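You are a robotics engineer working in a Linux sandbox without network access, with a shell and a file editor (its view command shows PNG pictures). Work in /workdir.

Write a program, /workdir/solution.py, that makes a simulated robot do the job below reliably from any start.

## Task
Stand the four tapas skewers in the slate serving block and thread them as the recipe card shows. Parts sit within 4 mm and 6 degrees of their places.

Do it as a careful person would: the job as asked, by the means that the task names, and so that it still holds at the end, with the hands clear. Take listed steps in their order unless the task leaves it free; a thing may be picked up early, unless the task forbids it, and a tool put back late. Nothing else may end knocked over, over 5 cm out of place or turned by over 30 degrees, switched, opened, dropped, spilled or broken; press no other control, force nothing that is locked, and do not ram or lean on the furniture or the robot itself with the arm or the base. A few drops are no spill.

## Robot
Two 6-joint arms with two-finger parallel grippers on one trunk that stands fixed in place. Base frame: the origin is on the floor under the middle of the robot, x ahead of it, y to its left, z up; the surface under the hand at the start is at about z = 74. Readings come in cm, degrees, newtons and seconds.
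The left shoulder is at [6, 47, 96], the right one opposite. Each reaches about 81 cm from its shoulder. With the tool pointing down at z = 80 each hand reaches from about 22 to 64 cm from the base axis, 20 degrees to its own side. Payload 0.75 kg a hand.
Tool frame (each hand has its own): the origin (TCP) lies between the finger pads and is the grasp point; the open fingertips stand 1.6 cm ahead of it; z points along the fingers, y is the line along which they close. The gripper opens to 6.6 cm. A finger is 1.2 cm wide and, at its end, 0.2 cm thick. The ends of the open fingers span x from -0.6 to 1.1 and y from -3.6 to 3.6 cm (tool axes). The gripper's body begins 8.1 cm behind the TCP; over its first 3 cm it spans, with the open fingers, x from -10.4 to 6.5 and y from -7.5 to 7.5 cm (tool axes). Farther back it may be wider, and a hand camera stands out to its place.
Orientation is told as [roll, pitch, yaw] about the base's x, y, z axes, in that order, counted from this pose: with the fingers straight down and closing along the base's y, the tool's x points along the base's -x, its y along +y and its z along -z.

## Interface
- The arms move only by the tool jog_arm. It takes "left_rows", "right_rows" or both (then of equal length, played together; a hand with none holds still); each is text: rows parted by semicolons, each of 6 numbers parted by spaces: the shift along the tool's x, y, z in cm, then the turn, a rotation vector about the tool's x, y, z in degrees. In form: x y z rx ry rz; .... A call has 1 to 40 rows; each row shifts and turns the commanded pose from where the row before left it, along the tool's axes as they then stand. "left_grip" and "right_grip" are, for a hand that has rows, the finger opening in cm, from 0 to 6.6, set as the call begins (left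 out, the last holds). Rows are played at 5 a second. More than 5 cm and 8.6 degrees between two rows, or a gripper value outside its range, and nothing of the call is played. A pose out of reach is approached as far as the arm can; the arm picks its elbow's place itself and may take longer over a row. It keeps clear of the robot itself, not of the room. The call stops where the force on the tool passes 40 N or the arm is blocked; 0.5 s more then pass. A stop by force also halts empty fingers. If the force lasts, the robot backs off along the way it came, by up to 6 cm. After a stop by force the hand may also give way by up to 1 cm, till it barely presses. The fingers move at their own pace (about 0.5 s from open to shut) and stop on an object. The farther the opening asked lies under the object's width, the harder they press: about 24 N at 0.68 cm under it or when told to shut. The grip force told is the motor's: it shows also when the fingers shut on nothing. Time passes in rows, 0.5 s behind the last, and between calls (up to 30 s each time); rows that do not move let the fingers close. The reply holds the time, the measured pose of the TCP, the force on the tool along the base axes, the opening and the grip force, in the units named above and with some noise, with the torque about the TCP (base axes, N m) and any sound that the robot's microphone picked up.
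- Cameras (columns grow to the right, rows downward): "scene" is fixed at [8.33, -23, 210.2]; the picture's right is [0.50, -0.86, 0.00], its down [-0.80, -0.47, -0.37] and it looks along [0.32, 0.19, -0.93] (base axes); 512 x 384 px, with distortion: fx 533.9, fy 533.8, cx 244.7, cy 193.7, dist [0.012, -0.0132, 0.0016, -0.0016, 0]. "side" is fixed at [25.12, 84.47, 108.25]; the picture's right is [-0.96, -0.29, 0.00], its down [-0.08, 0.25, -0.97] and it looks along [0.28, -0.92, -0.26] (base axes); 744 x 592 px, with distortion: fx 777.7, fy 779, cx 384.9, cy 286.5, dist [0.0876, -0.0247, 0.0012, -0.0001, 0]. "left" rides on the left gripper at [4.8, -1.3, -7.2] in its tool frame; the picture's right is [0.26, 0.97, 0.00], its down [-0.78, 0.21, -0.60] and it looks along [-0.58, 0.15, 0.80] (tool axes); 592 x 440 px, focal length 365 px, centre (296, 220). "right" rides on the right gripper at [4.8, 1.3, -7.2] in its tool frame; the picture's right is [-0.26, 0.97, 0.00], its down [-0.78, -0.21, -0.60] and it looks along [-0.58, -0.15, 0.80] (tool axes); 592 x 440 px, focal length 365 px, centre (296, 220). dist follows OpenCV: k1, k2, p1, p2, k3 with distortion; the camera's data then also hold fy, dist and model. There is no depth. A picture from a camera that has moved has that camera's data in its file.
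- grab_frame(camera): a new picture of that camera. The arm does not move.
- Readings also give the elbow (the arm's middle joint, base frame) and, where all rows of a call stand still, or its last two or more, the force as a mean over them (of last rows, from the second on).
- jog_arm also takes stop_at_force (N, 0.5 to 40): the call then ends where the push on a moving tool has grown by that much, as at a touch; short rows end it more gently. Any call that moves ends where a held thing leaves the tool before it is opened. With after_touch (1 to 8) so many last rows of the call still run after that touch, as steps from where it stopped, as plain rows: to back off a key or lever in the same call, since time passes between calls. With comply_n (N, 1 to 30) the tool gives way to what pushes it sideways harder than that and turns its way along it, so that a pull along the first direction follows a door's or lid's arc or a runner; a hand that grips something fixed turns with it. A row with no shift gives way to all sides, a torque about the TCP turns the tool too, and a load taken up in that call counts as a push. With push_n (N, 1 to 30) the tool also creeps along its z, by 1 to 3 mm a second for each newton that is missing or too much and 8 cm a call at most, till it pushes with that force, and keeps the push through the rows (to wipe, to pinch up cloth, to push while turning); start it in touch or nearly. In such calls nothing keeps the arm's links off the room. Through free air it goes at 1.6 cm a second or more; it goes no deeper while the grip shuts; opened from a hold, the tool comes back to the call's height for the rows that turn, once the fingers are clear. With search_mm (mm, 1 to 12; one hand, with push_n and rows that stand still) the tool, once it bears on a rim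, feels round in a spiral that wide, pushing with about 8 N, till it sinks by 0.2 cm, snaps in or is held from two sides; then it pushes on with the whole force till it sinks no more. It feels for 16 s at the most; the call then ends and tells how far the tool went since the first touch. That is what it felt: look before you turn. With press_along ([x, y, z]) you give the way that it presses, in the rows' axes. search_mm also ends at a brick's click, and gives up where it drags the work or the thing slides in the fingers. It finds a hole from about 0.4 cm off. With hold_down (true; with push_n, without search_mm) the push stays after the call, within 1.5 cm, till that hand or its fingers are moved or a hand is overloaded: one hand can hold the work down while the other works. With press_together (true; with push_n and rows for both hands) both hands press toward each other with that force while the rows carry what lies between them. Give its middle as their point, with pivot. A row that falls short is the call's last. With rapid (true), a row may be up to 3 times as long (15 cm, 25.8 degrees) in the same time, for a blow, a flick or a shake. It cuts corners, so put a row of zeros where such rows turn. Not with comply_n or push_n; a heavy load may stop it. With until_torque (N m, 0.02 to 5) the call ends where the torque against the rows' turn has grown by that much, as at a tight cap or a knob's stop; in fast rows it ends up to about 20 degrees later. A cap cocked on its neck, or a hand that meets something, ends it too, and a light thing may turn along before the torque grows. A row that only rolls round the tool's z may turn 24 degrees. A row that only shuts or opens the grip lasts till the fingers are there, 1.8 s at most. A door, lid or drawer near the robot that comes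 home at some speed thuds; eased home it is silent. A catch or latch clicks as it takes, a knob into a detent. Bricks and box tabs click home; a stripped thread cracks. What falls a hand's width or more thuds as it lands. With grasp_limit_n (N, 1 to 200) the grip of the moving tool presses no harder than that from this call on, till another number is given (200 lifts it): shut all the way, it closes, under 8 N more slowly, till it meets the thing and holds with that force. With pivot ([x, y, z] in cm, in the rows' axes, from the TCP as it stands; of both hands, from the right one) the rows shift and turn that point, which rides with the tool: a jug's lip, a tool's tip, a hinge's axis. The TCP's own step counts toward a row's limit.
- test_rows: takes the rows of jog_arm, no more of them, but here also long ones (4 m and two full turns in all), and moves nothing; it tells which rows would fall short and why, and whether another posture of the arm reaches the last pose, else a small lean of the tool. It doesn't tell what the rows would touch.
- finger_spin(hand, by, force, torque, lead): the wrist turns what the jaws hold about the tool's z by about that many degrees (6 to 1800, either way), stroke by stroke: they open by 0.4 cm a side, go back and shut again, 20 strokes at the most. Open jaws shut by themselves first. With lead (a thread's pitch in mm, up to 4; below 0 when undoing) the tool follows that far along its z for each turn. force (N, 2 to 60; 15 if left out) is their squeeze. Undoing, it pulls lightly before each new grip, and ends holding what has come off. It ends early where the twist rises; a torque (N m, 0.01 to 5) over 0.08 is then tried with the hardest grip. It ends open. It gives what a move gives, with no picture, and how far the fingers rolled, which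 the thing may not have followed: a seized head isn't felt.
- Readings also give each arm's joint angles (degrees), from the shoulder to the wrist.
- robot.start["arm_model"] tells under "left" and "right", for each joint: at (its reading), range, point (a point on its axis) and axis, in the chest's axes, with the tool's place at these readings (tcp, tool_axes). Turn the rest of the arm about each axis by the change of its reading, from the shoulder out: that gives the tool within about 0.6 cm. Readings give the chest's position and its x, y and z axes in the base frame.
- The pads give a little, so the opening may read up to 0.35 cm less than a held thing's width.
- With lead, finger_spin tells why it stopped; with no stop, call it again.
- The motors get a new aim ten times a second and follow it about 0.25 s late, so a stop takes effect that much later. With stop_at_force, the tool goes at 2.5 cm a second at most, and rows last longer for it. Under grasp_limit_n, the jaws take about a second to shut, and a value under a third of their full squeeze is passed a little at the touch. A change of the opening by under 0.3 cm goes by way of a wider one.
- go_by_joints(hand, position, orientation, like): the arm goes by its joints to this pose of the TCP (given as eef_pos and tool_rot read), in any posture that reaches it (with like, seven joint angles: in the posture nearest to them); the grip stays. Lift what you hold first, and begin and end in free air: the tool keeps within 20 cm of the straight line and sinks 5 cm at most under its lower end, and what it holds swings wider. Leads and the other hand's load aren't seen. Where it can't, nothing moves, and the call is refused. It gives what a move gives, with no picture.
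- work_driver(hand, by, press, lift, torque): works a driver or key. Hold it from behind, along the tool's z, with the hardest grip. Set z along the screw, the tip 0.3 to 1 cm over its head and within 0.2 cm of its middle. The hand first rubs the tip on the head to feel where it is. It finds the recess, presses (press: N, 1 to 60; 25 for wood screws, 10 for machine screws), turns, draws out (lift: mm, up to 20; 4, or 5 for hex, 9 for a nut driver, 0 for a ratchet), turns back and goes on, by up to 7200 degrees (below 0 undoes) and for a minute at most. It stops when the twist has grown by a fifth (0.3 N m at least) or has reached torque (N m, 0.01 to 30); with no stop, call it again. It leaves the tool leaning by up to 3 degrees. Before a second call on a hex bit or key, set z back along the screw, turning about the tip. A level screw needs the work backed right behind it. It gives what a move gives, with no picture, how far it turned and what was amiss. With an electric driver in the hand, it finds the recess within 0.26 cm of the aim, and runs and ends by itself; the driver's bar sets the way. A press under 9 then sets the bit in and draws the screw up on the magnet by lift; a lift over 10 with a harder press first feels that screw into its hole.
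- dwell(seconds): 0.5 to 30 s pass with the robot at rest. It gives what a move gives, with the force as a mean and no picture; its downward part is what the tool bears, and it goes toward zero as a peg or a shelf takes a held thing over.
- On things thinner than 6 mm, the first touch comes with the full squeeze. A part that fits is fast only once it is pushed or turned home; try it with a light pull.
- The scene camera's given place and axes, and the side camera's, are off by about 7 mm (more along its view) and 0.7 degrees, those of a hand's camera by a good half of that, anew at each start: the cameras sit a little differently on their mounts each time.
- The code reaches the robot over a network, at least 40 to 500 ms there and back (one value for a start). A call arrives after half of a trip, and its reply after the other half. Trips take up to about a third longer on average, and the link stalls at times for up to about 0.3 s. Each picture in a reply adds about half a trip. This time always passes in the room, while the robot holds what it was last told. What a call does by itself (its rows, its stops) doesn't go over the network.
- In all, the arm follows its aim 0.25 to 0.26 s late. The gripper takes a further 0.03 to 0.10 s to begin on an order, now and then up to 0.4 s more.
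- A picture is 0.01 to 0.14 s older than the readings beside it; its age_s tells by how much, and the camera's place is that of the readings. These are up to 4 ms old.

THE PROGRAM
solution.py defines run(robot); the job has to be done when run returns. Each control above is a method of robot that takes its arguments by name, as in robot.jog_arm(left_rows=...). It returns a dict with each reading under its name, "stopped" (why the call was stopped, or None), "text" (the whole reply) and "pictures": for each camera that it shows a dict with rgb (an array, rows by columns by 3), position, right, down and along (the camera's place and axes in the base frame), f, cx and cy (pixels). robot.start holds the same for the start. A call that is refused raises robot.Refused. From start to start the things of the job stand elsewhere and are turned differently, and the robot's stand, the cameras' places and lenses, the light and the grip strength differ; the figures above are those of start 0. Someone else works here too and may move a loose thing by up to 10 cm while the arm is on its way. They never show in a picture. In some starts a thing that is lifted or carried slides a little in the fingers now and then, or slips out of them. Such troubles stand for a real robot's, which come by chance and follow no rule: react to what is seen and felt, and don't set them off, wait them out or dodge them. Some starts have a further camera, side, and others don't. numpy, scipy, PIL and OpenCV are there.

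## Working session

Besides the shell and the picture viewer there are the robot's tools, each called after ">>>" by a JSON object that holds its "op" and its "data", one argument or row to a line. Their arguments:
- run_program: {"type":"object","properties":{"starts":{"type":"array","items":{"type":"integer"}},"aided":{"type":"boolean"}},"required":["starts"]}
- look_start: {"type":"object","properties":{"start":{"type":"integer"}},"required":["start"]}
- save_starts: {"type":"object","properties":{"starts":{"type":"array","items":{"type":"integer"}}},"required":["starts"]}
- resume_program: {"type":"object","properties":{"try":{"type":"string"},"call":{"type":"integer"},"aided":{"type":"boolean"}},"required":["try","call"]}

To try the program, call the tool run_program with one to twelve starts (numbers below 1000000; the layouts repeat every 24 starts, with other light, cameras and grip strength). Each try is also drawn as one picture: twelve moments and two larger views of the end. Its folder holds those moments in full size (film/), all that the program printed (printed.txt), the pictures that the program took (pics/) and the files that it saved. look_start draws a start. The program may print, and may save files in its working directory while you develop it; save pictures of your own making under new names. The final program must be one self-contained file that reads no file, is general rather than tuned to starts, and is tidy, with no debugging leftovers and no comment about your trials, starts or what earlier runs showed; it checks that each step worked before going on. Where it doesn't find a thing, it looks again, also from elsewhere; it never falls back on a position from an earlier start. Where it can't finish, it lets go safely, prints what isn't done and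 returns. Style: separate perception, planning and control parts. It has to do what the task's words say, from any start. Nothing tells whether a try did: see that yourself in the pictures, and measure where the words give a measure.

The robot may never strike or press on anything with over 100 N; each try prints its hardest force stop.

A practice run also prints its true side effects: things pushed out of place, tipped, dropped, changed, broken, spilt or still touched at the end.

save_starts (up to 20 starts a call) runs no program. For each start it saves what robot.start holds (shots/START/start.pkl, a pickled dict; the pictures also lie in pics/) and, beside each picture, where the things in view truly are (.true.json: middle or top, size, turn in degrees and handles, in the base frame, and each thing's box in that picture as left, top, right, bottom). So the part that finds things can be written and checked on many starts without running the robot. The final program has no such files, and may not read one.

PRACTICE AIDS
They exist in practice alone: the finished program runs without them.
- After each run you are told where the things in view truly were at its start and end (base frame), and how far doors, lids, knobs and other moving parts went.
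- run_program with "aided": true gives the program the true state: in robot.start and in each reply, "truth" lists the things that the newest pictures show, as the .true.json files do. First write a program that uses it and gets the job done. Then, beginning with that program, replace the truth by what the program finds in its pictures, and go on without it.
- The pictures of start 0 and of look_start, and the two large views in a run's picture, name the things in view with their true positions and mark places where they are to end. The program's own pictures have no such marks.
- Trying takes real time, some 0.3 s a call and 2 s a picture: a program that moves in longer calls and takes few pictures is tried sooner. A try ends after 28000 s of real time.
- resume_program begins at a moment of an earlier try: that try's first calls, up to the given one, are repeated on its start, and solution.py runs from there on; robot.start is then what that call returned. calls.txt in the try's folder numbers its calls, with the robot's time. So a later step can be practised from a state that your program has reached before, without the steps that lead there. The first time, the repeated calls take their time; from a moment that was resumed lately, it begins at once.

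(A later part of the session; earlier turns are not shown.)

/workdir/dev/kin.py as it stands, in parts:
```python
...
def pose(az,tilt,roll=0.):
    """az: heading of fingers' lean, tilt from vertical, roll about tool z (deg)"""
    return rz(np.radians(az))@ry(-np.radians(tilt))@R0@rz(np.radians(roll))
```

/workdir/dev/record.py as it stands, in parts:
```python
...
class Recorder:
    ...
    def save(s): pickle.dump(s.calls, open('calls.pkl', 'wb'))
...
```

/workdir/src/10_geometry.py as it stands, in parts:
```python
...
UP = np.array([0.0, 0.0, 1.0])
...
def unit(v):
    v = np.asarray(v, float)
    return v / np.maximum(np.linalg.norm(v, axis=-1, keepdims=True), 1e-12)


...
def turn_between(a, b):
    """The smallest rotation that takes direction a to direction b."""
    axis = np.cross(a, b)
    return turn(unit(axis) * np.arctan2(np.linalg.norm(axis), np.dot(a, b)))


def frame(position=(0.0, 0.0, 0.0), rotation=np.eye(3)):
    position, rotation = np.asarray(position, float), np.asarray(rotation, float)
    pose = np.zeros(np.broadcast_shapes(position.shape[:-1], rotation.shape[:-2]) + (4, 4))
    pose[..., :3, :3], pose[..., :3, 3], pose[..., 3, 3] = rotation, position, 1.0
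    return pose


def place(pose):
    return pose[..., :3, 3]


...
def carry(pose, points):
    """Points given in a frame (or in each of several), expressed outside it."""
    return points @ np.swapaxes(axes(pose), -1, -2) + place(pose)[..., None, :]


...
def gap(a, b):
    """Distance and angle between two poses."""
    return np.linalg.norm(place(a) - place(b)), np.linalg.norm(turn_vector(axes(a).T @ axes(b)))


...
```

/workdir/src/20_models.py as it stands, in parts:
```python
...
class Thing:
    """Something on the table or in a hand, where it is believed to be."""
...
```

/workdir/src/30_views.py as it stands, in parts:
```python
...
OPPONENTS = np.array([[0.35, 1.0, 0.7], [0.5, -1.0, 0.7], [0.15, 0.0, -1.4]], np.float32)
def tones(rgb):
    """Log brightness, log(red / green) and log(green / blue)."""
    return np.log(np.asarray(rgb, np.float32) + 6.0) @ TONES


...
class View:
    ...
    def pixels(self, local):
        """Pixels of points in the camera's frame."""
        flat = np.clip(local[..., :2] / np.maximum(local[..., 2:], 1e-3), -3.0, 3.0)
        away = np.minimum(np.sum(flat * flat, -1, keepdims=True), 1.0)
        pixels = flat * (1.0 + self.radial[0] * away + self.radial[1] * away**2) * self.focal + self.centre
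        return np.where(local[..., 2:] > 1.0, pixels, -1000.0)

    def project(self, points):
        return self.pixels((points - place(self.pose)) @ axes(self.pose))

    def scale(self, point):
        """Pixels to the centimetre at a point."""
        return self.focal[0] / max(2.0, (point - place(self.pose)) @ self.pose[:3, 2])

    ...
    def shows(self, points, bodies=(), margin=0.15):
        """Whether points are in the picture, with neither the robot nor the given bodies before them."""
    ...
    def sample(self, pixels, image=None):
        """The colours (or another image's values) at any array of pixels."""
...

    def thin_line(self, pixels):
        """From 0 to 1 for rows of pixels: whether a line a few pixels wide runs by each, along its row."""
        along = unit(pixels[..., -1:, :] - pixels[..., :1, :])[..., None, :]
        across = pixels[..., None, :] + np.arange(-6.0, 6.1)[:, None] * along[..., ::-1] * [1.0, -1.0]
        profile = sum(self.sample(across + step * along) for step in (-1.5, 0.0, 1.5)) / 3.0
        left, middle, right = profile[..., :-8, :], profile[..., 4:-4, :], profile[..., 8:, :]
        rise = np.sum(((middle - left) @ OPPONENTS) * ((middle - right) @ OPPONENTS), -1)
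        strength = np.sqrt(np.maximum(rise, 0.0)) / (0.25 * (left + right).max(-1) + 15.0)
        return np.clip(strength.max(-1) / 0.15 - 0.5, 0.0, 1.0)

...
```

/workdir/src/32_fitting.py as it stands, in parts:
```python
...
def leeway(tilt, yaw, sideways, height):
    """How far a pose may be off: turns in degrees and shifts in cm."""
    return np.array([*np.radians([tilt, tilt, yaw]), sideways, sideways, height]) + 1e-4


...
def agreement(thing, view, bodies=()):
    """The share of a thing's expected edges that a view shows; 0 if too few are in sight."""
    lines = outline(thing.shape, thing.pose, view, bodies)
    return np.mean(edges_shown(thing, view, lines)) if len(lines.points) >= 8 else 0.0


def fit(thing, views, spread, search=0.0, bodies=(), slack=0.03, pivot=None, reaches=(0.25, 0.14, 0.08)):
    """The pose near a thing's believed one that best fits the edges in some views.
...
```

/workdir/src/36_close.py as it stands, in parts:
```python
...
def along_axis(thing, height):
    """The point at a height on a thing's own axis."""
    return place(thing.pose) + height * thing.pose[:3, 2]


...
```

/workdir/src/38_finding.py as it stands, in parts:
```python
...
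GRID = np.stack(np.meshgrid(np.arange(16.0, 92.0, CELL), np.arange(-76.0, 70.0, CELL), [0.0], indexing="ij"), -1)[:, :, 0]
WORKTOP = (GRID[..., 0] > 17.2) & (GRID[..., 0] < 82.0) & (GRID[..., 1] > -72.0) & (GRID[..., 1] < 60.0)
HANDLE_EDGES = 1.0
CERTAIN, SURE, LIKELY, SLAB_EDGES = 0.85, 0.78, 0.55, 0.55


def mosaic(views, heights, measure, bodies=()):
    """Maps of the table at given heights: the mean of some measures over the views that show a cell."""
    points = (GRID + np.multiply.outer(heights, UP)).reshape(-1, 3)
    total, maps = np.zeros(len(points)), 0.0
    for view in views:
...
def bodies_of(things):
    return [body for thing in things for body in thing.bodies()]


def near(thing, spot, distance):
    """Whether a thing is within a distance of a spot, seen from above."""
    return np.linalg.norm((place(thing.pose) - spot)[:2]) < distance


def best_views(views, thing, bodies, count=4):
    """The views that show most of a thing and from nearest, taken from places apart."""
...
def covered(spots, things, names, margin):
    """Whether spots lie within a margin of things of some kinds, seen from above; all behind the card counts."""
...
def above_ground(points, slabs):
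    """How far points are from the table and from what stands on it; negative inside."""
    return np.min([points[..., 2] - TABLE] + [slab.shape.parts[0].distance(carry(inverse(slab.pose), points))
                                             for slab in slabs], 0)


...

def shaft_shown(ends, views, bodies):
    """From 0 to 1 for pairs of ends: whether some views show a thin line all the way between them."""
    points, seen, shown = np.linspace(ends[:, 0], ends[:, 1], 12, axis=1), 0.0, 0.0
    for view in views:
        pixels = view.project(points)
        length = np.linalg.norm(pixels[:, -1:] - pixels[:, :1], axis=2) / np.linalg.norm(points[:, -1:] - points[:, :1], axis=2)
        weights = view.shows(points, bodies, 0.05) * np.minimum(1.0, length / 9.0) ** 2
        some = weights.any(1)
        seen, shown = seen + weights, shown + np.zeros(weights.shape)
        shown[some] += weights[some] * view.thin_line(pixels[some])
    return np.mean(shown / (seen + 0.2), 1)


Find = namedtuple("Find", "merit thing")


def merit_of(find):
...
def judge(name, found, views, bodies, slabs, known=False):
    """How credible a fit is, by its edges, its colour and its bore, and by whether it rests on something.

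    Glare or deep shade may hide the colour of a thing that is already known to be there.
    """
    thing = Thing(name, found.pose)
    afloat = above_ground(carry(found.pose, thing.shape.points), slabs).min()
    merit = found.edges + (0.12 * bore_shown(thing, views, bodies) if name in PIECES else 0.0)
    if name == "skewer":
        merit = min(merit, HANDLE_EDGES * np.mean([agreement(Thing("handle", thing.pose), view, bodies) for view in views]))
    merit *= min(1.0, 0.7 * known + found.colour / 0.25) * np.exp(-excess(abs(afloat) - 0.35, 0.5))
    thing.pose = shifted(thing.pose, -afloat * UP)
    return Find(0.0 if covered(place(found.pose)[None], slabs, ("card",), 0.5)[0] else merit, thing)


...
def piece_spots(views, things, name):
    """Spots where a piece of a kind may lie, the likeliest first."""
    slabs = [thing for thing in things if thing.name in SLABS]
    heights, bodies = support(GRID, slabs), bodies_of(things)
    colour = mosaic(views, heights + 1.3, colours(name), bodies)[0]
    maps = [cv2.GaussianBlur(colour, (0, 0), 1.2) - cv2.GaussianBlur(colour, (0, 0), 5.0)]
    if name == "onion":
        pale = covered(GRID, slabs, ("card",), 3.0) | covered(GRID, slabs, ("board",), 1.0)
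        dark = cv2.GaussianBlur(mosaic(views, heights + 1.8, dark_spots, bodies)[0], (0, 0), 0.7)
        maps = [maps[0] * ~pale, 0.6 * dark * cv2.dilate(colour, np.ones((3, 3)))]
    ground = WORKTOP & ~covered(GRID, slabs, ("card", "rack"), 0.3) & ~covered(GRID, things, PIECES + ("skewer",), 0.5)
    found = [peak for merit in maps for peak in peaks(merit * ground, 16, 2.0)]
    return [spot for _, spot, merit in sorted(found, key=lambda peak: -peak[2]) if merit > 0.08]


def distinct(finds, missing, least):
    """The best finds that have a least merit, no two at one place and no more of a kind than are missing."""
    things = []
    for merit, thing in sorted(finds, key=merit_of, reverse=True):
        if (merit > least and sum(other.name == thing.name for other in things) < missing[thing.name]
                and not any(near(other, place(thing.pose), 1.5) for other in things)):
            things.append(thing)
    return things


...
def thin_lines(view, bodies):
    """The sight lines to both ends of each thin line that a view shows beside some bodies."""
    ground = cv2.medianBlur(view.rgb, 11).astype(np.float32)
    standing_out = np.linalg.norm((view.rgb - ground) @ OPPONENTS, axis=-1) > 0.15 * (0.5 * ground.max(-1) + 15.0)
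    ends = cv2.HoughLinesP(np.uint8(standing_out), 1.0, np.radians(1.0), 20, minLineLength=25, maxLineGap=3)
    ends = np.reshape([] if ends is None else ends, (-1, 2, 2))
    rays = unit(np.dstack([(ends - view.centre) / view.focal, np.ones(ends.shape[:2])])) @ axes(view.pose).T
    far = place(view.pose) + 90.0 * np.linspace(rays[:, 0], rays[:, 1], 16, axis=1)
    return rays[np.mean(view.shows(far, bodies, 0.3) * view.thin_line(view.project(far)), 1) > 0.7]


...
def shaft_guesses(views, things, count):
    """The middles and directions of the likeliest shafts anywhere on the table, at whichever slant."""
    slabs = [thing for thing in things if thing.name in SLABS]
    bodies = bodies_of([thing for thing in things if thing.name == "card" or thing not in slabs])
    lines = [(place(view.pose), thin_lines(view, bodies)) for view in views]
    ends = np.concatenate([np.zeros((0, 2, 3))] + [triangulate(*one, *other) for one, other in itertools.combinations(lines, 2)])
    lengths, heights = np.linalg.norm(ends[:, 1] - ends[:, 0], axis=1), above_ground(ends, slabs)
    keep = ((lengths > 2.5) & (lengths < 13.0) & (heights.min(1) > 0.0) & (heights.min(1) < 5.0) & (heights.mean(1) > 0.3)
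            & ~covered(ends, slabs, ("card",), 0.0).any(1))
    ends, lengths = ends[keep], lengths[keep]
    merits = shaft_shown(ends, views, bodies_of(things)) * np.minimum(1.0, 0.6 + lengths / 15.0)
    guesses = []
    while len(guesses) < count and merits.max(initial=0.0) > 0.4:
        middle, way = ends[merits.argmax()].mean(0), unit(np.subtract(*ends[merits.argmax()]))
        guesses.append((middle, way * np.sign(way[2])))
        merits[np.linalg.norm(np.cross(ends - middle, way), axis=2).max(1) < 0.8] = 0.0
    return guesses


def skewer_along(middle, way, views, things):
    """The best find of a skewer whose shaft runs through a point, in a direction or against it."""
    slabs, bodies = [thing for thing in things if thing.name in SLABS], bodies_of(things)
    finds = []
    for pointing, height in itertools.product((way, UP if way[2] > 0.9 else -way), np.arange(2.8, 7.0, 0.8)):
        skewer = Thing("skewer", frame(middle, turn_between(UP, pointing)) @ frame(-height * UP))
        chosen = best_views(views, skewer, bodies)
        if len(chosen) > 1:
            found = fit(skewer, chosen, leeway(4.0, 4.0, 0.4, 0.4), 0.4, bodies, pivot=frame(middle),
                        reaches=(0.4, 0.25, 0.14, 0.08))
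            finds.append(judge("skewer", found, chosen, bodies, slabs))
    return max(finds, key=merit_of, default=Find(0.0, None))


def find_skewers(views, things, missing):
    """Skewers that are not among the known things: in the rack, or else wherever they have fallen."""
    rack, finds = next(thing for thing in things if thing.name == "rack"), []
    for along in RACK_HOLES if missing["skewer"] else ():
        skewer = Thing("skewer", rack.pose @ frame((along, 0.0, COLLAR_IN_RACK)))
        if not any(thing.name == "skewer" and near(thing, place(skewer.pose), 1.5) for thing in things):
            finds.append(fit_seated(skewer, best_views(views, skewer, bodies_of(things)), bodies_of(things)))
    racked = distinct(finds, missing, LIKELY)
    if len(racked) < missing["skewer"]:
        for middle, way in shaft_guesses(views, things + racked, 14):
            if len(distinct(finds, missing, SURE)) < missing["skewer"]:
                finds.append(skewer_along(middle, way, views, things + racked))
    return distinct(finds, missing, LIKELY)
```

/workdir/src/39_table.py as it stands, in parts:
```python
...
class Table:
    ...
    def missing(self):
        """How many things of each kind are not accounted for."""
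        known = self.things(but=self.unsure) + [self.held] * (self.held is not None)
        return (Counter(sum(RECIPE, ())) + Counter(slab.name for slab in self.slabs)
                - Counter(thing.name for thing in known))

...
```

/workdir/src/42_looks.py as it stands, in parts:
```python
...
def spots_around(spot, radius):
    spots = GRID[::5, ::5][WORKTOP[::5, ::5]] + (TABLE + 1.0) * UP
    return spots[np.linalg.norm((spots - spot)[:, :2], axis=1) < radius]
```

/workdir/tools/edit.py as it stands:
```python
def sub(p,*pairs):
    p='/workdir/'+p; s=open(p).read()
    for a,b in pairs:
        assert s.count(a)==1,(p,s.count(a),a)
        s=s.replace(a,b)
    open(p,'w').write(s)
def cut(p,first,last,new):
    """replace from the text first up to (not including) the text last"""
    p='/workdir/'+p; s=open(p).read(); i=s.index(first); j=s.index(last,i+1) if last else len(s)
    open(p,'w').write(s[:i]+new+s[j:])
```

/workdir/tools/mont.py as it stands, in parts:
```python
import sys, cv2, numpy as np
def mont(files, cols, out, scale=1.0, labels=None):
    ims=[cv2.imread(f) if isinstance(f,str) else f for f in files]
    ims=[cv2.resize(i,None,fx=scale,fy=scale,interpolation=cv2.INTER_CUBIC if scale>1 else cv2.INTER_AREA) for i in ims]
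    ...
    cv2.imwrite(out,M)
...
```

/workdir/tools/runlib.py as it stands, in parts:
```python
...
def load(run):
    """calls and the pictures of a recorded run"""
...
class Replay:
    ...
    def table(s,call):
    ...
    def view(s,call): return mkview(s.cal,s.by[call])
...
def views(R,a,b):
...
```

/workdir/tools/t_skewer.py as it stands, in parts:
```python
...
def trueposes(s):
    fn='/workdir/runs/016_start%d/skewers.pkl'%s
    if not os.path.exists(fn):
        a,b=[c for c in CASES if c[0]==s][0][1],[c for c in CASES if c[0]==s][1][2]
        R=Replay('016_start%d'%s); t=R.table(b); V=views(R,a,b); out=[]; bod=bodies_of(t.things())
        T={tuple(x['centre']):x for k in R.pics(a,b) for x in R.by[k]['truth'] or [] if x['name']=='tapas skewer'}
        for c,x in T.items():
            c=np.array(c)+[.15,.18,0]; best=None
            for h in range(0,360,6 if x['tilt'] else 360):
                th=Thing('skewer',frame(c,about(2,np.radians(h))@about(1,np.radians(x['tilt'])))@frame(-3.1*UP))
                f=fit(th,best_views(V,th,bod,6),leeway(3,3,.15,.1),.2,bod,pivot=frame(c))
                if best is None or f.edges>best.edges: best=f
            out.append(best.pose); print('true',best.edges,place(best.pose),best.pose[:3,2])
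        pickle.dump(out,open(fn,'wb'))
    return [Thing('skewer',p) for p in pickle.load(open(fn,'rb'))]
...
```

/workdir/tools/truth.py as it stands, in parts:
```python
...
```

```bash
cd /workdir; cat > tools/_a.py <<'EOF'
from runlib import *
CASES=[(4,207,256),(9,148,197),(12,150,198)]
def prof(view,pixels):
    along = unit(pixels[..., -1:, :] - pixels[..., :1, :])[..., None, :]
    across = pixels[..., None, :] + np.arange(-6.0, 6.1)[:, None] * along[..., ::-1] * [1.0, -1.0]
    p = sum(view.sample(across + step * along) for step in (-1.5, 0.0, 1.5)) / 3.0
    left, middle, right = p[..., :-8, :], p[..., 4:-4, :], p[..., 8:, :]
    rise = np.sum(((middle - left) @ OPPONENTS) * ((middle - right) @ OPPONENTS), -1)
    st=(np.sqrt(np.maximum(rise, 0.0)) / (0.25 * (left + right).max(-1) + 15.0)).max(-1)
    T=tones(p); o=T[...,1]+T[...,2]
    hue=np.minimum(o[...,:-8]-o[...,4:-4],o[...,8:]-o[...,4:-4]).max(-1)
    l=T[...,0]; br=np.minimum(l[...,4:-4]-l[...,:-8],l[...,4:-4]-l[...,8:]).max(-1); dk=np.minimum(l[...,:-8]-l[...,4:-4],l[...,8:]-l[...,4:-4]).max(-1)
    return st,hue,br,dk
def rep(ends,V,bod):
    pts=np.linspace(*ends,12); out=[]
    for v in V:
        s=v.shows(pts,bod,.05)
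        if s.sum()>5 and v.scale(pts[6])>7: out.append('%.0f/%.0f/%.0f/%.0f'%tuple(100*np.median(x[s]) for x in prof(v,v.project(pts))))
    return ' '.join(out)
for s,a,b in CASES:
    R=Replay('016_start%d'%s); t=R.table(b); V=views(R,a,b); S=[Thing('skewer',p) for p in pickle.load(open(R.run+'/skewers.pkl','rb'))]
    things=[x for x in t.things() if x.name!='skewer']; bod=bodies_of(things)
    for k in S: print('TRUE',place(k.pose).round(),rep(carry(k.pose,np.outer([1.3,8.5],UP)),V,bod))
    for m,w in shaft_guesses(V,things,14):
        if min(np.linalg.norm(m-along_axis(k,5)) for k in S)>6: print('false',m.round(),rep([m-2*w,m+2*w],V,bod))
EOF
./py tools/_a.py
```

```text
TRUE [46.  1. 75.] 49/31/6/29 114/39/46/9 85/36/27/13 41/14/-5/15 88/39/36/34
TRUE [46. -4. 74.] 91/37/29/58 70/35/16/26 96/33/42/13 144/49/59/51
TRUE [ 50. -11.  76.] 32/-10/-8/20 36/-7/-7/16 93/-5/34/3 45/-2/-10/16 58/-3/23/7
TRUE [54.  6. 80.] 44/-18/-4/13 47/2/-2/24 52/-3/-19/33
false [ 63. -31.  75.] 40/-15/-16/21 67/-13/-22/45 40/-15/-7/22 41/-16/-13/23 45/-6/-9/26 89/-2/-18/72 81/-7/-17/54
false [40. 38. 76.] 6/-1/1/1 65/-7/-18/40 64/-16/-51/48 34/-11/-35/17 31/-4/-5/13 41/-8/-8/20
false [ 60. -67.  79.] 41/13/-7/5 55/-13/39/-3 90/4/-5/89
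false [ 47. -41.  75.] 63/-3/-5/36 93/-7/-44/86 84/-14/-55/70 83/-2/-19/61 91/-3/-34/72
false [ 58. -67.  79.] 87/5/-14/71 33/2/-2/20 88/10/-1/79
false [ 59. -67.  78.] 63/-5/31/-14 52/-13/39/-4 43/16/18/-13
TRUE [55.  2. 80.] 51/-5/-5/18 59/2/-12/35 52/15/-11/26
TRUE [61.  1. 75.] 41/21/-2/15 59/21/-7/33 86/33/31/4 80/28/-2/64 88/41/5/65
TRUE [ 62. -12.  75.] 86/47/30/9 96/40/36/38 46/25/-8/17 30/21/-7/16 98/45/29/46 43/-1/-21/13
TRUE [69. -7. 75.] 40/9/-3/21 112/39/45/40 99/33/29/59
false [ 43. -37.  76.] 52/-0/0/22 37/-3/-11/17 31/-3/-7/12 57/-1/-0/28
false [64. 62. 79.] 26/1/-3/24 26/-0/-6/24
false [62. 17. 75.] 26/-3/-8/10 19/-4/-10/8 40/-14/-8/21 53/-3/-12/27
false [ 66. -26.  75.] 47/-0/-59/27 61/-1/-32/40 45/-7/-15/26 58/-2/-40/57
false [ 55. -78.  77.] 51/9/-31/68 73/30/27/23
false [ 81. -17.  88.] 28/13/19/-7 26/-3/-3/15
TRUE [57.  4. 78.] 80/13/30/1 140/17/41/10 138/34/62/6 77/8/21/7 71/6/26/4
TRUE [58. -5. 75.] 59/31/19/20 74/37/30/-22 16/-9/-5/18 94/35/34/-1
TRUE [57. -2. 78.] 56/-12/24/10 130/-0/48/23 202/-1/54/24 107/-5/45/7
TRUE [ 61. -11.  75.] 40/12/-7/16 65/14/-5/44 46/19/2/23 36/18/-4/16 64/19/-4/41 74/35/19/26 72/31/15/44
false [ 53. -19.  75.] 53/-32/-69/48 48/-10/-33/30 38/-2/-14/34 49/-27/-6/29 62/-7/-59/48
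false [ 53. -19.  75.] 47/2/-44/26 48/-1/-68/29 37/-2/-14/34 49/3/-57/28 62/-3/-57/48
false [ 48. -37.  75.] 35/-7/-11/18 91/1/-22/77 83/-2/-40/70 41/-11/-7/18 25/-20/-6/10
false [ 47. -19.  75.] 51/2/-50/29 49/-2/-62/31 53/0/-16/37 43/-2/-36/22 59/-2/-59/48
false [ 54. -70.  79.] 61/22/23/54 52/27/43/-16
false [18. 38. 77.] 27/-9/-9/31 43/-6/-9/55 45/1/1/50 13/-22/-16/8
false [ 52. -69.  75.] 72/15/34/-2 30/14/9/20
false [ 56. -70.  78.] 59/25/29/2 46/24/38/-7
```

```bash
cd /workdir; cat > tools/_e.py <<'EOF'
from edit import *
sub('src/30_views.py',('''        rise = np.sum(((middle - left) @ OPPONENTS) * ((middle - right) @ OPPONENTS), -1)
        strength = np.sqrt(np.maximum(rise, 0.0)) / (0.25 * (left + right).max(-1) + 15.0)
        return np.clip(strength.max(-1) / 0.15 - 0.5, 0.0, 1.0)
''','''        ridge, slope = (np.linalg.norm(change @ OPPONENTS, axis=-1) for change in (middle - (left + right) / 2, left - right))
        strength = (ridge - slope) / (0.25 * (left + right).max(-1) + 15.0)
        return np.clip(strength.max(-1) / 0.25 - 0.3, 0.0, 1.0)
'''))
sub('src/38_finding.py',("view.thin_line(view.project(far)), 1) > 0.7]","view.thin_line(view.project(far)), 1) > 0.4]"),
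("""            & ~covered(ends, slabs, ("card",), 0.0).any(1))""","""            & on_worktop(ends, 2.0).all(1) & ~covered(ends, slabs, ("card",), 0.0).any(1))"""),
("""WORKTOP = (GRID[..., 0] > 17.2) & (GRID[..., 0] < 82.0) & (GRID[..., 1] > -72.0) & (GRID[..., 1] < 60.0)
HANDLE_EDGES = 1.0
CERTAIN, SURE, LIKELY, SLAB_EDGES = 0.85, 0.78, 0.55, 0.55
""","""CERTAIN, SURE, LIKELY, SLAB_EDGES = 0.85, 0.78, 0.55, 0.55
HANDLE_EDGES = 1.0


def on_worktop(spots, margin=0.0):
    return np.all(np.abs(spots[..., :2] - [49.6, -6.0]) < np.subtract([32.4, 66.0], margin), -1)
"""),("ground = WORKTOP & ~covered(GRID, slabs, (\"card\", \"rack\")","ground = on_worktop(GRID) & ~covered(GRID, slabs, (\"card\", \"rack\")"))
sub('src/42_looks.py',("GRID[::5, ::5][WORKTOP[::5, ::5]]","GRID[::5, ::5][on_worktop(GRID[::5, ::5])]"))
EOF
python3 tools/_e.py; grep -n WORKTOP src/*.py; cat > tools/_a.py <<'EOF'
from runlib import *
import lib
_s=shaft_shown; N=[]
def s2(e,V,b): r=_s(e,V,b); N[:]=[e,r.copy()]; return r
lib.shaft_shown=s2
CASES=[(4,154,206),(4,207,256),(9,148,197),(9,198,246),(12,150,198),(12,199,247)]
for s,a,b in CASES:
    R=Replay('016_start%d'%s); t=R.table(b); V=views(R,a,b); S=[Thing('skewer',p) for p in pickle.load(open(R.run+'/skewers.pkl','rb'))]
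    things=[x for x in t.things() if x.name!='skewer']
    t0=time.time(); G=shaft_guesses(V,things,14); print(s,a,len(N[0]),'%.1fs'%(time.time()-t0), np.concatenate([_s(carry(k.pose,np.outer([1.3,8.5],UP))[None],V,bodies_of(things)) for k in S]))
    for m,w in G:
        d=[(np.linalg.norm(np.cross(m-place(k.pose),k.pose[:3,2])),np.degrees(np.arccos(abs(w@k.pose[:3,2]))),(m-place(k.pose))@k.pose[:3,2],i) for i,k in enumerate(S)]
        j=np.linalg.norm(N[0].mean(1)-m,axis=1).argmin()
        print('   ',m.round(1),'%.2f L%.1f'%(N[1][j],np.linalg.norm(N[0][j,0]-N[0][j,1])),' '.join('<< d%.2f a%.0f h%.1f #%d'%x for x in d if x[0]<1.2 and -3<x[2]<10))
EOF
./py tools/_a.py
```

```text
4 154 286 2.3s [0.94 0.92 0.55 0.79]
    [46.5  5.3 74.4] 0.95 L6.6 << d0.36 a5 h4.7 #0
    [45.4  1.9 74.5] 0.93 L5.0 << d1.12 a9 h1.3 #0 << d0.16 a8 h6.1 #1
    [45.3  1.9 74.9] 0.89 L5.7 << d1.17 a15 h1.3 #0 << d0.34 a16 h6.0 #1
    [45.4  0.2 74.6] 0.81 L6.7 << d1.12 a5 h-0.5 #0 << d0.10 a8 h4.3 #1
    [46.5  4.3 74.9] 0.81 L5.8 << d0.21 a17 h3.6 #0
    [46.4  5.9 75. ] 0.80 L7.8 << d0.23 a11 h5.2 #0
    [45.1  1.7 75.2] 0.89 L3.9 << d0.66 a4 h5.9 #1
    [46.4  4.  75. ] 0.86 L4.1 << d0.27 a8 h3.3 #0
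    [46.2  5.1 74.9] 0.73 L7.5 << d0.28 a1 h4.4 #0
    [53.3  5.7 85.9] 0.68 L7.4 << d0.33 a2 h5.5 #3
    [45.1  3.  75. ] 0.80 L3.7 << d0.46 a29 h7.1 #1
    [45.8  0.1 74.6] 0.76 L3.2 << d0.72 a24 h-0.6 #0 << d0.35 a27 h4.1 #1
    [45.  -0.2 76.1] 0.62 L6.2 
    [ 76.  -68.2  76.6] 0.77 L2.9 
4 207 286 1.9s [0.79 0.83 0.57 0.54]
    [45.6 -0.7 74.4] 0.82 L5.3 << d0.96 a5 h-1.3 #0 << d0.15 a2 h3.4 #1
    [46.4  5.3 74.8] 0.78 L6.6 << d0.11 a1 h4.6 #0
    [45.9  1.8 75.9] 0.72 L6.1 
    [45.5 -0.6 75.1] 0.79 L4.4 << d1.06 a7 h-1.3 #0 << d0.54 a6 h3.5 #1
    [45.3  3.1 75. ] 0.70 L3.9 << d1.20 a11 h2.5 #0 << d0.43 a10 h7.3 #1
    [ 47.5 -41.3  75.3] 0.66 L4.7 
    [46.5  4.4 75. ] 0.63 L3.5 << d0.23 a23 h3.8 #0
    [53.3  5.3 82.5] 0.66 L2.6 << d0.59 a11 h2.1 #3
    [46.8  5.5 75.6] 0.48 L8.4 << d0.89 a13 h4.8 #0
    [ 48.5 -41.5  75.7] 0.46 L6.0 
    [53.1 -6.6 78.9] 0.59 L2.6 << d0.12 a7 h6.2 #2
    [ 56.  -69.6  75.8] 0.52 L3.8 
    [46.5  2.8 75. ] 0.55 L2.9 << d0.25 a36 h2.2 #0
    [46.9  3.3 77.6] 0.50 L3.2 
9 148 118 1.7s [0.71 0.83 0.75 0.88]
    [ 59.  -15.2  74.7] 0.82 L6.1 << d0.14 a1 h4.0 #2
    [68.4 -2.5 75. ] 0.81 L7.2 << d0.54 a5 h4.8 #3
    [63.2  7.1 74.5] 0.86 L4.0 << d0.09 a1 h6.7 #1
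    [61.8  4.6 74.8] 0.80 L4.1 << d0.36 a20 h3.9 #1
    [61.6  3.9 75.1] 0.70 L5.3 << d0.54 a10 h3.2 #1
    [ 59.1 -15.2  75.2] 0.65 L5.6 << d0.64 a5 h4.0 #2
    [68.7 -0.9 74.6] 0.68 L4.5 << d0.04 a17 h6.3 #3
    [55.2  2.  83.8] 0.68 L4.2 << d0.09 a2 h3.3 #0
    [67.9 -2.5 76. ] 0.63 L4.2 
    [57.1  4.6 82.2] 0.54 L5.7 
9 198 172 1.8s [0.77 0.81 0.94 0.84]
    [ 58.6 -15.6  74.6] 0.92 L7.2 << d0.13 a1 h4.7 #2
    [68.7 -2.1 74.7] 0.88 L6.8 << d0.05 a5 h5.1 #3
    [62.5  5.8 74.6] 0.83 L7.2 << d0.09 a4 h5.3 #1
    [68.6 -2.6 74.8] 0.80 L6.3 << d0.23 a9 h4.6 #3
    [55.1  2.  84.3] 0.84 L5.1 << d0.15 a4 h3.9 #0
    [68.6 -3.2 75.8] 0.73 L6.7 
    [61.6  4.3 75. ] 0.70 L3.0 << d0.55 a33 h3.5 #1
    [68.8 -9.1 74.9] 0.67 L2.8 << d0.31 a14 h-1.9 #3
    [ 60.8 -13.7  74.5] 0.63 L3.0 << d0.11 a25 h1.8 #2
    [55.9  2.4 83.9] 0.41 L6.3 << d0.73 a49 h3.4 #0
    [ 58.2 -15.4  75.2] 0.41 L7.2 << d0.77 a3 h4.8 #2
    [61.5  3.1 75.2] 0.47 L3.7 << d0.68 a9 h2.4 #1
12 150 288 1.9s [0.85 0.53 0.55 0.72]
    [63.9 -6.  74.4] 0.78 L6.0 << d0.32 a1 h6.0 #3
    [ 54.4 -69.9  78.6] 0.84 L4.8 
    [57.1  8.6 78.1] 0.77 L7.4 << d0.08 a7 h4.3 #0
    [57.1  6.8 78.2] 0.78 L3.4 << d0.10 a11 h2.5 #0 << d1.04 a17 h9.2 #2
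    [60.7 -2.  74.5] 0.67 L5.0 << d0.25 a9 h4.3 #1
    [62.8 -8.  74.6] 0.58 L6.4 << d0.06 a12 h3.8 #3
    [57.2  2.4 78.5] 0.70 L2.5 << d0.41 a32 h-1.9 #0 << d0.68 a28 h4.8 #2
    [57.   9.7 78. ] 0.68 L2.6 << d0.10 a39 h5.4 #0
    [ 52.3 -69.1  74.7] 0.59 L4.1 
    [ 46.8 -19.4  75.1] 0.56 L4.3 
    [60.9 -5.  83. ] 0.58 L3.8 
    [62.6 -8.1 74.9] 0.50 L5.6 << d0.29 a19 h3.6 #3
    [63.3 -7.3 74.9] 0.49 L7.1 << d0.20 a9 h4.6 #3
    [ 50.  -19.4  75.3] 0.52 L4.7 
12 199 259 1.3s [0.77 0.42 0.46 0.73]
    [63.7 -6.4 74.4] 0.84 L6.0 << d0.36 a3 h5.6 #3
    [57.   8.4 78.1] 0.79 L6.3 << d0.07 a3 h4.1 #0
    [57.   9.3 78.3] 0.71 L5.9 << d0.27 a9 h5.0 #0
    [63.5 -6.4 74.7] 0.69 L5.8 << d0.14 a14 h5.4 #3
    [63.2 -7.  75. ] 0.63 L7.6 << d0.32 a7 h4.9 #3
    [64.2 -4.9 75. ] 0.65 L3.5 << d0.38 a14 h7.1 #3
    [62.2 -9.  74.9] 0.63 L4.0 << d0.21 a23 h2.6 #3
    [56.4  2.1 78. ] 0.54 L6.9 << d0.78 a10 h-2.2 #0 << d0.29 a4 h4.7 #2
    [56.8 -0.  78.2] 0.67 L3.0 << d0.20 a25 h2.5 #2
    [57.2 10.3 80.4] 0.53 L6.1 
    [60.6 -2.1 74.5] 0.53 L4.7 << d0.21 a8 h4.2 #1
    [58.9 -7.8 83.6] 0.49 L5.7 
    [59.5 -5.8 80.1] 0.46 L6.4 
    [56.1  5.  77.8] 0.58 L2.9 << d1.06 a21 h0.7 #0 << d0.40 a17 h7.6 #2
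```

```bash
cd /workdir; cat > tools/_a.py <<'EOF'
from runlib import *
import lib
CASES=[(4,154,206),(4,207,256),(9,148,197),(9,198,246),(12,150,198),(12,199,247)]
out=[]
for s,a,b in (CASES[:3],CASES[3:])[int(sys.argv[1])]:
    R=Replay('016_start%d'%s); t=R.table(b); V=views(R,a,b); S=[Thing('skewer',p) for p in pickle.load(open(R.run+'/skewers.pkl','rb'))]
    things=[x for x in t.things() if x.name!='skewer']; bodies=bodies_of(things); slabs=t.slabs
    for gi,(middle,way) in enumerate(shaft_guesses(V,things,14)):
        for pointing, height in itertools.product((way, UP if way[2] > 0.9 else -way), np.arange(2.0, 7.7, 0.8)):
            skewer = Thing("skewer", frame(middle, turn_between(UP, pointing)) @ frame(-height * UP))
            chosen = best_views(V, skewer, bodies)
            if len(chosen) > 1:
                f = fit(skewer, chosen, leeway(6.0, 6.0, 0.4, 0.4), 0.4, bodies, pivot=frame(middle), reaches=(0.4, 0.25, 0.14, 0.08))
                h=np.mean([agreement(Thing("handle", f.pose), v, bodies) for v in chosen])
                sh=shaft_shown(carry(f.pose,np.outer([1.3,8.5],UP))[None],chosen,bodies)[0]
                beyond=shaft_shown(carry(f.pose,np.outer([9.6,11],UP))[None],chosen,bodies)[0]
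                afl=above_ground(carry(f.pose, skewer.shape.points), slabs).min()
                e=min((gap(f.pose,k.pose)[0]+5*np.linalg.norm(f.pose[:3,2]-k.pose[:3,2]),i) for i,k in enumerate(S))
                out.append((s,a,gi,e[0],e[1],f.edges,h,sh,beyond,f.colour,afl))
np.save('/tmp/sk%s.npy'%sys.argv[1],np.array(out))
EOF
(./py tools/_a.py 0 & ./py tools/_a.py 1; wait); cat > tools/_b.py <<'EOF'
import numpy as np
np.set_printoptions(precision=2,suppress=True,linewidth=200)
D=np.vstack([np.load('/tmp/sk%d.npy'%i) for i in (0,1)])
m=(D[:,5]+D[:,6]+D[:,7])/3*np.exp(-(np.maximum(abs(D[:,10])-.35,0)/.5)**2)
for s,a in sorted({tuple(x) for x in D[:,:2]}):
    k=(D[:,0]==s)&(D[:,1]==a); print(s,a)
    for i in range(4):
        j=np.flatnonzero(k&(D[:,4]==i)&(D[:,3]<3))
        if len(j): j=j[m[j].argmax()]; print('  true',i,'%.2f'%m[j],D[j,2:])
    j=np.flatnonzero(k&(D[:,3]>=3))
    for j in j[np.argsort(-m[j])[:2]]: print('  FALSE ','%.2f'%m[j],D[j,2:])
EOF
./py tools/_b.py
```

```text
4.0 154.0
  true 0 0.76 [ 8.    0.12  0.    0.76  0.59  0.93  0.    0.5  -0.07]
  true 1 0.74 [ 1.    0.4   1.    0.76  0.59  0.95  0.    0.44 -0.45]
  true 3 0.89 [9.   0.13 3.   0.95 0.89 0.83 0.   0.8  0.16]
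  FALSE  0.64 [ 2.    3.62  1.    0.6   0.44  0.88  0.    0.59 -0.33]
  FALSE  0.64 [ 2.    3.15  1.    0.61  0.38  0.92  0.    0.58 -0.36]
4.0 207.0
  true 0 0.71 [1.   0.15 0.   0.76 0.61 0.77 0.   0.48 0.11]
  true 1 0.71 [ 0.    0.16  1.    0.68  0.65  0.81  0.    0.51 -0.25]
  true 2 0.70 [10.    0.22  2.    0.76  0.68  0.66  0.    0.58  0.08]
  true 3 0.78 [7.   0.05 3.   0.93 0.9  0.49 0.05 0.7  0.08]
  FALSE  0.58 [ 0.   12.14  0.    0.53  0.57  0.64  0.18  0.67 -0.31]
  FALSE  0.52 [ 0.   11.86  0.    0.5   0.33  0.73  0.05  0.59 -0.36]
9.0 148.0
  true 0 0.86 [7.   0.06 0.   0.96 0.93 0.69 0.   0.74 0.08]
  true 1 0.78 [ 2.    0.12  1.    0.78  0.7   0.85  0.    0.53 -0.19]
  true 2 0.77 [ 0.    0.48  2.    0.68  0.7   0.94  0.    0.55 -0.33]
  true 3 0.81 [1.   0.47 3.   0.75 0.77 0.91 0.   0.74 0.07]
  FALSE  0.55 [ 6.    3.67  3.    0.57  0.41  0.72  0.    0.66 -0.43]
  FALSE  0.55 [8.   3.01 3.   0.51 0.44 0.72 0.   0.74 0.37]
9.0 198.0
  true 0 0.86 [4.   0.11 0.   0.95 0.87 0.76 0.   0.72 0.12]
  true 1 0.76 [ 2.    0.23  1.    0.77  0.7   0.8   0.    0.62 -0.2 ]
  true 2 0.74 [10.    0.22  2.    0.7   0.61  0.92  0.    0.64 -0.05]
  true 3 0.73 [ 3.    0.67  3.    0.75  0.65  0.79  0.    0.56 -0.29]
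  FALSE  0.51 [ 3.   17.98  1.    0.47  0.26  0.82  0.4   0.58 -0.38]
  FALSE  0.51 [ 1.   16.96  3.    0.46  0.43  0.63  0.3   0.65 -0.34]
12.0 150.0
  true 0 0.76 [ 2.    0.4   0.    0.73  0.67  0.9   0.09  0.47 -0.2 ]
  true 1 0.59 [ 4.    0.53  1.    0.7   0.67  0.38  0.    0.67 -0.23]
  true 3 0.72 [ 0.    0.22  3.    0.74  0.69  0.75  0.    0.6  -0.17]
  FALSE  0.53 [13.   20.09  3.    0.65  0.39  0.58  0.    0.39 -0.4 ]
  FALSE  0.51 [13.   19.74  3.    0.64  0.5   0.51  0.04  0.26 -0.49]
12.0 199.0
  true 0 0.81 [ 1.    0.06  0.    0.79  0.79  0.85  0.01  0.58 -0.  ]
  true 1 0.57 [10.    0.5   1.    0.7   0.63  0.38  0.    0.63 -0.15]
  true 2 0.72 [7.   0.22 2.   0.78 0.7  0.69 0.   0.42 0.01]
  true 3 0.70 [ 0.    0.26  3.    0.75  0.62  0.74  0.    0.66 -0.22]
  FALSE  0.49 [ 1.    3.25  0.    0.47  0.4   0.62  0.69  0.43 -0.28]
  FALSE  0.48 [ 7.   12.33  0.    0.53  0.31  0.6   0.32  0.33 -0.13]
```

```bash
cd /workdir; cat > tools/_e.py <<'EOF'
from edit import *
sub('src/30_views.py',('''    def thin_line(self, pixels):
        """From 0 to 1 for rows of pixels: whether a line a few pixels wide runs by each, along its row."""
        along = unit(pixels[..., -1:, :] - pixels[..., :1, :])[..., None, :]
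''','''    def thin_line(self, pixels, zooms=1.0):
        """From 0 to 1 for rows of pixels: whether a line a few pixels wide, times a zoom, runs along by each."""
        along = (unit(pixels[..., -1:, :] - pixels[..., :1, :]) * zooms)[..., None, :]
'''))
cut('src/38_finding.py','def shaft_shown(','Find = namedtuple','''def shaft_shown(ends, views, bodies):
    """From 0 to 1 for pairs of ends: whether some views show a thin line all the way between them."""
    points = np.linspace(ends[:, 0], ends[:, 1], 12, axis=1)
    lengths, (seen, shown) = np.linalg.norm(ends[:, 1] - ends[:, 0], axis=1), np.zeros((2, len(ends), 12))
    for view in views:
        pixels = view.project(points)
        stretch = np.linalg.norm(pixels[:, -1] - pixels[:, 0], axis=1) / lengths
        weights = view.shows(points, bodies, 0.05) * np.minimum(1.0, stretch[:, None] / 9.0) ** 2
        some = weights.any(1)
        zooms = view.focal[0] / np.linalg.norm(points[some] - place(view.pose), axis=2, keepdims=True) / 10.0
        seen += weights
        shown[some] += weights[some] * view.thin_line(pixels[some], np.maximum(1.0, zooms))
    return np.mean(shown / (seen + 0.2), 1)


''')
sub('src/38_finding.py',('''        merit = min(merit, HANDLE_EDGES * np.mean([agreement(Thing("handle", thing.pose), view, bodies) for view in views]))
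''','''        handle = np.mean([agreement(Thing("handle", thing.pose), view, bodies) for view in views])
        shaft = shaft_shown(along_axis(thing, np.array([[[1.3], [8.5]]])), views, bodies)[0]
        merit = min(merit, handle + 0.05, shaft + 0.25)
'''),("HANDLE_EDGES = 1.0\n",""),
("np.arange(2.8, 7.0, 0.8)):","np.arange(2.0, 7.7, 0.8)):"),("leeway(4.0, 4.0, 0.4, 0.4), 0.4, bodies, pivot","leeway(6.0, 6.0, 0.4, 0.4), 0.4, bodies, pivot"),
("""        for middle, way in shaft_guesses(views, things + racked, 14):
            if len(distinct(finds, missing, SURE)) < missing["skewer"]:
                finds.append(skewer_along(middle, way, views, things + racked))
    return distinct(finds, missing, LIKELY)
""","""        finds = [skewer_along(*guess, views, things + racked) for guess in shaft_guesses(views, things + racked, 10)]
        racked += distinct(finds, missing - Counter(skewer=len(racked)), LIKELY)
    return racked
"""),
("""                and not any(near(other, place(thing.pose), 1.5) for other in things)):
""","""                and not any(overlap(other, thing) for other in things)):
"""),
('''def distinct(finds''','''def overlap(one, other):
    """Whether two finds are of one and the same thing."""
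    beads = [carry(thing.pose, thing.shape.beads[:, :3]) for thing in (one, other)]
    return np.median(KDTree(beads[0]).query(beads[1])[0]) < (0.8 if one.name == "skewer" else 1.5)


def distinct(finds'''))
EOF
python3 tools/_e.py; sed -n '/^def find_skewers/,$p' src/38_finding.py; (./py tools/t_skewer.py 0 > /tmp/s0.txt 2>&1 &  ./py tools/t_skewer.py 1 > /tmp/s1.txt 2>&1; wait); cat /tmp/s0.txt /tmp/s1.txt
```

```text
def find_skewers(views, things, missing):
    """Skewers that are not among the known things: in the rack, or else wherever they have fallen."""
    rack, finds = next(thing for thing in things if thing.name == "rack"), []
    for along in RACK_HOLES if missing["skewer"] else ():
        skewer = Thing("skewer", rack.pose @ frame((along, 0.0, COLLAR_IN_RACK)))
        if not any(thing.name == "skewer" and near(thing, place(skewer.pose), 1.5) for thing in things):
            finds.append(fit_seated(skewer, best_views(views, skewer, bodies_of(things)), bodies_of(things)))
    racked = distinct(finds, missing, LIKELY)
    if len(racked) < missing["skewer"]:
        finds = [skewer_along(*guess, views, things + racked) for guess in shaft_guesses(views, things + racked, 10)]
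        racked += distinct(finds, missing - Counter(skewer=len(racked)), LIKELY)
    return racked
4 154 [46.  1. 75.] t89 ok 36s 60 65 *68 41 65 16 23 48 50 49
4 154 [46. -4. 74.] t89 ok 35s *61 50 61 59 44 16 23 48 50 49
4 154 [ 50. -11.  76.] t59 NONE 23s 16 23 48 50 49 0 0
4 154 [54.  6. 80.] t0 ok 22s *95 16 23 48 50 49 0 0
4 207 [46.  1. 75.] t89 WRONG 21s *66 29 68 28 28 50
4 207 [46. -4. 74.] t89 ok 20s *70 *72 25 29 28 28
4 207 [ 50. -11.  76.] t59 ok 14s 29 *73 28 28
4 207 [54.  6. 80.] t0 ok 14s 29 *72 28 28
9 148 [55.  2. 80.] t0 ok 9s *94
9 148 [61.  1. 75.] t90 ok 14s *71 24 *64
9 148 [ 62. -12.  75.] t89 ok 11s *71 *68
9 148 [69. -7. 75.] t90 ok 11s *75 54 59
12 199 [57.  4. 78.] t90 ok 15s *79 *80 28
12 199 [58. -5. 75.] t89 ok 14s *60 28
12 199 [57. -2. 78.] t89 ok 14s *75 23 28
12 199 [ 61. -11.  75.] t88 ok 23s *67 11 *50 37 32 33 28
12 150 [57.  4. 78.] t90 ok 25s *77 0 *61 22 20 56 41 51 46 32
12 150 [58. -5. 75.] t89 ok 14s 0 *67 56 41 51
12 150 [57. -2. 78.] t89 WRONG 13s 0 56 41 51 28
12 150 [ 61. -11.  75.] t88 ok 25s *74 0 *67 56 41 47 *63 51 *64
9 198 [55.  2. 80.] t0 ok 10s *89
9 198 [61.  1. 75.] t90 ok 15s *75 30 *66
9 198 [ 62. -12.  75.] t89 ok 14s *66 23 *66
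9 198 [69. -7. 75.] t90 ok 19s *60 *70 *66 45
```

```bash
cd /workdir; grep -n "lay down\|update\|!!!\|follow.*skewer.*t[89][0-9]\|=== .*skewer.*t[89][0-9]" runs/018_start39/notes.txt | cut -c1-230 | head -40; echo; grep -n "update\|!!!\|follow.*skewer.*t[89][0-9]\|=== .*skewer.*t[89][0-9]" runs/019_start24/notes.txt | cut -c1-200 | head -20; for r in runs/01[67]*; do grep -H "follow.*skewer.*t[5-9][0-9]" $r/notes.txt | cut -c1-150 | head -5; done
```

```text
10:74 update 33 views; missing {} stacks [0, 0, 0, 0] blk [59.44  8.04 74.  ] []
38:137  follow 0.71 skewer [ 26.09 -14.09  74.74] t87 h90 d [ 0.09 -0.09  0.05] 1
39:139  follow 0.72 skewer [ 26.07 -14.12  74.74] t87 h90 d [ 0.07 -0.12  0.05] 2
40:139 === left skewer [ 26.07 -14.12  74.74] t87 h90 -> 2 cost 7.1 lean 40 drop 0.0 open 3.8
41:144  follow 0.75 skewer [ 26.   -13.85  74.69] t90 h90 d [-0.06  0.28 -0.05] 2
65:204  follow 0.64 skewer [ 25.95 -13.91  74.78] t86 h90 d [-0.05  0.09  0.09] 1
66:206  follow 0.68 skewer [ 25.95 -13.9   74.71] t89 h90 d [-0.05  0.1   0.02] 2
67:206 === left skewer [ 25.95 -13.9   74.71] t89 h90 -> 1 cost 6.6 lean 35 drop 0.0 open 3.8
68:211  follow 0.67 skewer [ 25.99 -13.75  74.69] t90 h89 d [ 0.03  0.15 -0.02] 2
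82:250 !!! Rethink
83:250 === left skewer [ 25.96 -13.7   74.73] t90 h89 -> [26.    0.   74.69] cost 13.7 lean 56 drop 0.0 open 1.3
85:258  follow 0.78 skewer [25.89 -0.17 74.69] t90 h44 d [-0.11 -0.17  0.  ] 1
86:260  follow 0.65 skewer [25.94 -0.17 74.7 ] t89 h45 d [-0.06 -0.17  0.01] 2
87:260 === left skewer [25.94 -0.17 74.7 ] t89 h45 -> 1 cost 6.8 lean 35 drop 0.0 open 3.5
88:264  follow 0.72 skewer [25.95 -0.13 74.7 ] t89 h45 d [ 0.01  0.04 -0.  ] 2
111:312 !!! Rethink
113:312 === lay down
123:327 update 3 views; missing {} stacks [0, 1, 1, 1] blk [59.52  7.98 74.  ] ['skewer [ 49.29 -28.61  74.93] t88 h-0']
124:327 === right skewer [ 49.29 -28.61  74.93] t88 h-0 -> [26.    0.   74.69] cost 26.3 lean 20 drop 0.0 open 3.3
125:331  follow 0.03 skewer [ 49.78 -28.6   75.68] t87 h0 d [0.49 0.01 0.75] 2
126:331 !!! Setback the skewer is not where it was
133:341  follow 0.20 skewer [ 48.92 -28.74  75.42] t89 h-1 d [-0.37 -0.13  0.49] 3
138:341 update 3 views; missing {} stacks [0, 1, 1, 1] blk [59.52  7.98 74.  ] ['skewer [ 47.13 -28.69  75.09] t86 h-1']
139:341 === right skewer [ 47.13 -28.69  75.09] t86 h-1 -> [26.    0.   74.69] cost 21.0 lean 15 drop 0.0 open 2.7
140:345  follow 0.26 skewer [ 47.68 -28.8   75.26] t90 h-2 d [ 0.56 -0.11  0.17] 2
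141:345 !!! Setback the skewer is not where it was
148:355  follow 0.29 skewer [ 46.92 -28.92  75.63] t87 h-1 d [-0.2  -0.23  0.54] 3
153:355 update 3 views; missing {'skewer': 1} stacks [0, 1, 1, 1] blk [59.52  7.98 74.  ] []
174:403 update 23 views; missing {'skewer': 1} stacks [0, 1, 1, 1] blk [59.4   8.06 74.  ] []
195:454 update 24 views; missing {'skewer': 1} stacks [0, 1, 1, 1] blk [59.42  8.07 74.  ] []
217:504 update 24 views; missing {} stacks [0, 1, 1, 1] blk [59.41  8.07 74.  ] ['skewer [ 51.29 -23.56  75.93] t87 h-42']
218:504 === right skewer [ 51.29 -23.56  75.93] t87 h-42 -> [ 26.   -14.    74.69] cost 13.5 lean 5 drop 0.0 open 3.5
219:509  follow 0.71 skewer [ 51.36 -23.57  75.91] t89 h-41 d [ 0.07 -0.01 -0.03] 2
224:525  follow 0.86 skewer [ 26.14 -13.93  74.71] t88 h89 d [0.14 0.07 0.02] 1
225:525 === left skewer [ 26.14 -13.93  74.71] t88 h89 -> 0 cost 6.3 lean 35 drop 0.0 open 3.5
226:526 !!! Setback the left arm found no free way
231:533  follow 0.56 skewer [ 26.04 -13.96  74.69] t89 h90 d [-0.1  -0.03 -0.02] 3
232:533 update 3 views; missing {} stacks [0, 1, 1, 1] blk [59.41  8.07 74.  ] ['skewer [ 26.04 -13.96  74.69] t89 h90']
233:533 === left skewer [ 26.04 -13.96  74.69] t89 h90 -> 0 cost 7.0 lean 40 drop 0.0 open 3.8
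234:539  follow 0.65 skewer [ 26.07 -13.74  74.69] t90 h90 d [ 0.03  0.22 -0.01] 2

10:71 update 32 views; missing {} stacks [0, 0, 0, 0] blk [59.15  4.71 74.  ] []
23:108 !!! Setback the right arm fell short of its way
28:120 update 3 views; missing {} stacks [0, 0, 0, 0] blk [59.15  4.74 74.  ] []
88:298 !!! Setback the skewer does not go into its place
92:308 update 3 views; missing {} stacks [0, 1, 1, 1] blk [59.15  4.74 74.  ] []
95:315 !!! Rethink
97:316 !!! Setback the left arm was stopped: stopped in row 40 (left hand): the held thing left the tool; the commanded pose is now the measured one
105:327 update 3 views; missing {} stacks [0, 1, 1, 1] blk [59.15  4.74 74.  ] ['skewer [26.96 -0.47 74.71] t89 h0']
106:327 === left skewer [26.96 -0.47 74.71] t89 h0 -> 0 cost 6.6 lean 35 drop 0.0 open 3.8
107:332  follow 0.69 skewer [26.92 -0.36 74.69] t90 h-0 d [-0.04  0.1  -0.01] 2
124:397 !!! Rethink
125:397 === left skewer [26.9  -0.33 74.53] t87 h-0 -> [26.    0.   74.69] cost 12.9 lean 61 drop 0.0 open 1.3
127:405  follow 0.77 skewer [26.14 -0.07 74.69] t90 h-1 d [ 0.14 -0.07  0.  ] 1
128:407  follow 0.73 skewer [26.14 -0.06 74.7 ] t89 h-1 d [ 0.14 -0.06  0.01] 2
129:407 === left skewer [26.14 -0.06 74.7 ] t89 h-1 -> 0 cost 6.6 lean 35 drop 0.0 open 3.8
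130:411  follow 0.68 skewer [26.11 -0.02 74.71] t88 h-1 d [-0.03  0.04  0.01] 2
runs/017_start24/notes.txt:156  follow 0.74 skewer [ 26.02 -14.03  74.69] t90 h45 d [ 0.02 -0.03  0.  ] 1
runs/017_start24/notes.txt:158  follow 0.82 skewer [ 26.03 -13.99  74.69] t90 h46 d [0.03 0.01 0.  ] 2
runs/017_start24/notes.txt:162  follow 0.69 skewer [ 25.97 -14.13  74.74] t87 h45 d [-0.06 -0.14  0.04] 2
runs/017_start32/notes.txt:158  follow 0.63 skewer [ 25.72 -21.52  75.15] t75 h44 d [ 0.06 -0.07 -0.11] 2
runs/017_start36/notes.txt:165  follow 0.72 skewer [26.02  0.06 74.69] t90 h1 d [0.02 0.06 0.  ] 1
runs/017_start36/notes.txt:167  follow 0.74 skewer [25.99  0.08 74.7 ] t89 h0 d [-0.01  0.08  0.01] 2
runs/017_start36/notes.txt:172  follow 0.65 skewer [26.03  0.03 74.71] t89 h1 d [ 0.04 -0.05  0.01] 2
runs/017_start36/notes.txt:232  follow 0.68 skewer [ 26.12 -14.11  74.72] t88 h91 d [ 0.12 -0.11  0.03] 1
runs/017_start36/notes.txt:234  follow 0.65 skewer [ 26.14 -14.01  74.71] t89 h90 d [ 0.14 -0.01  0.02] 2
runs/017_start39/notes.txt:145  follow 0.86 skewer [25.99  0.18 74.69] t90 h0 d [-0.01  0.18 -0.  ] 1
runs/017_start39/notes.txt:149  follow 0.60 skewer [25.92  0.15 74.69] t90 h0 d [-0.07 -0.03  0.  ] 2
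runs/017_start39/notes.txt:208  follow 0.65 skewer [ 50.07 -33.04  75.11] t87 h80 d [ 0.04  0.01 -0.06] 2
runs/017_start39/notes.txt:224  follow 0.85 skewer [ 26.1  -14.    74.69] t90 h90 d [0.1 0.  0. ] 1
runs/017_start39/notes.txt:229  follow 0.79 skewer [ 26.   -13.85  74.69] t90 h90 d [-0.1   0.14  0.  ] 2
```

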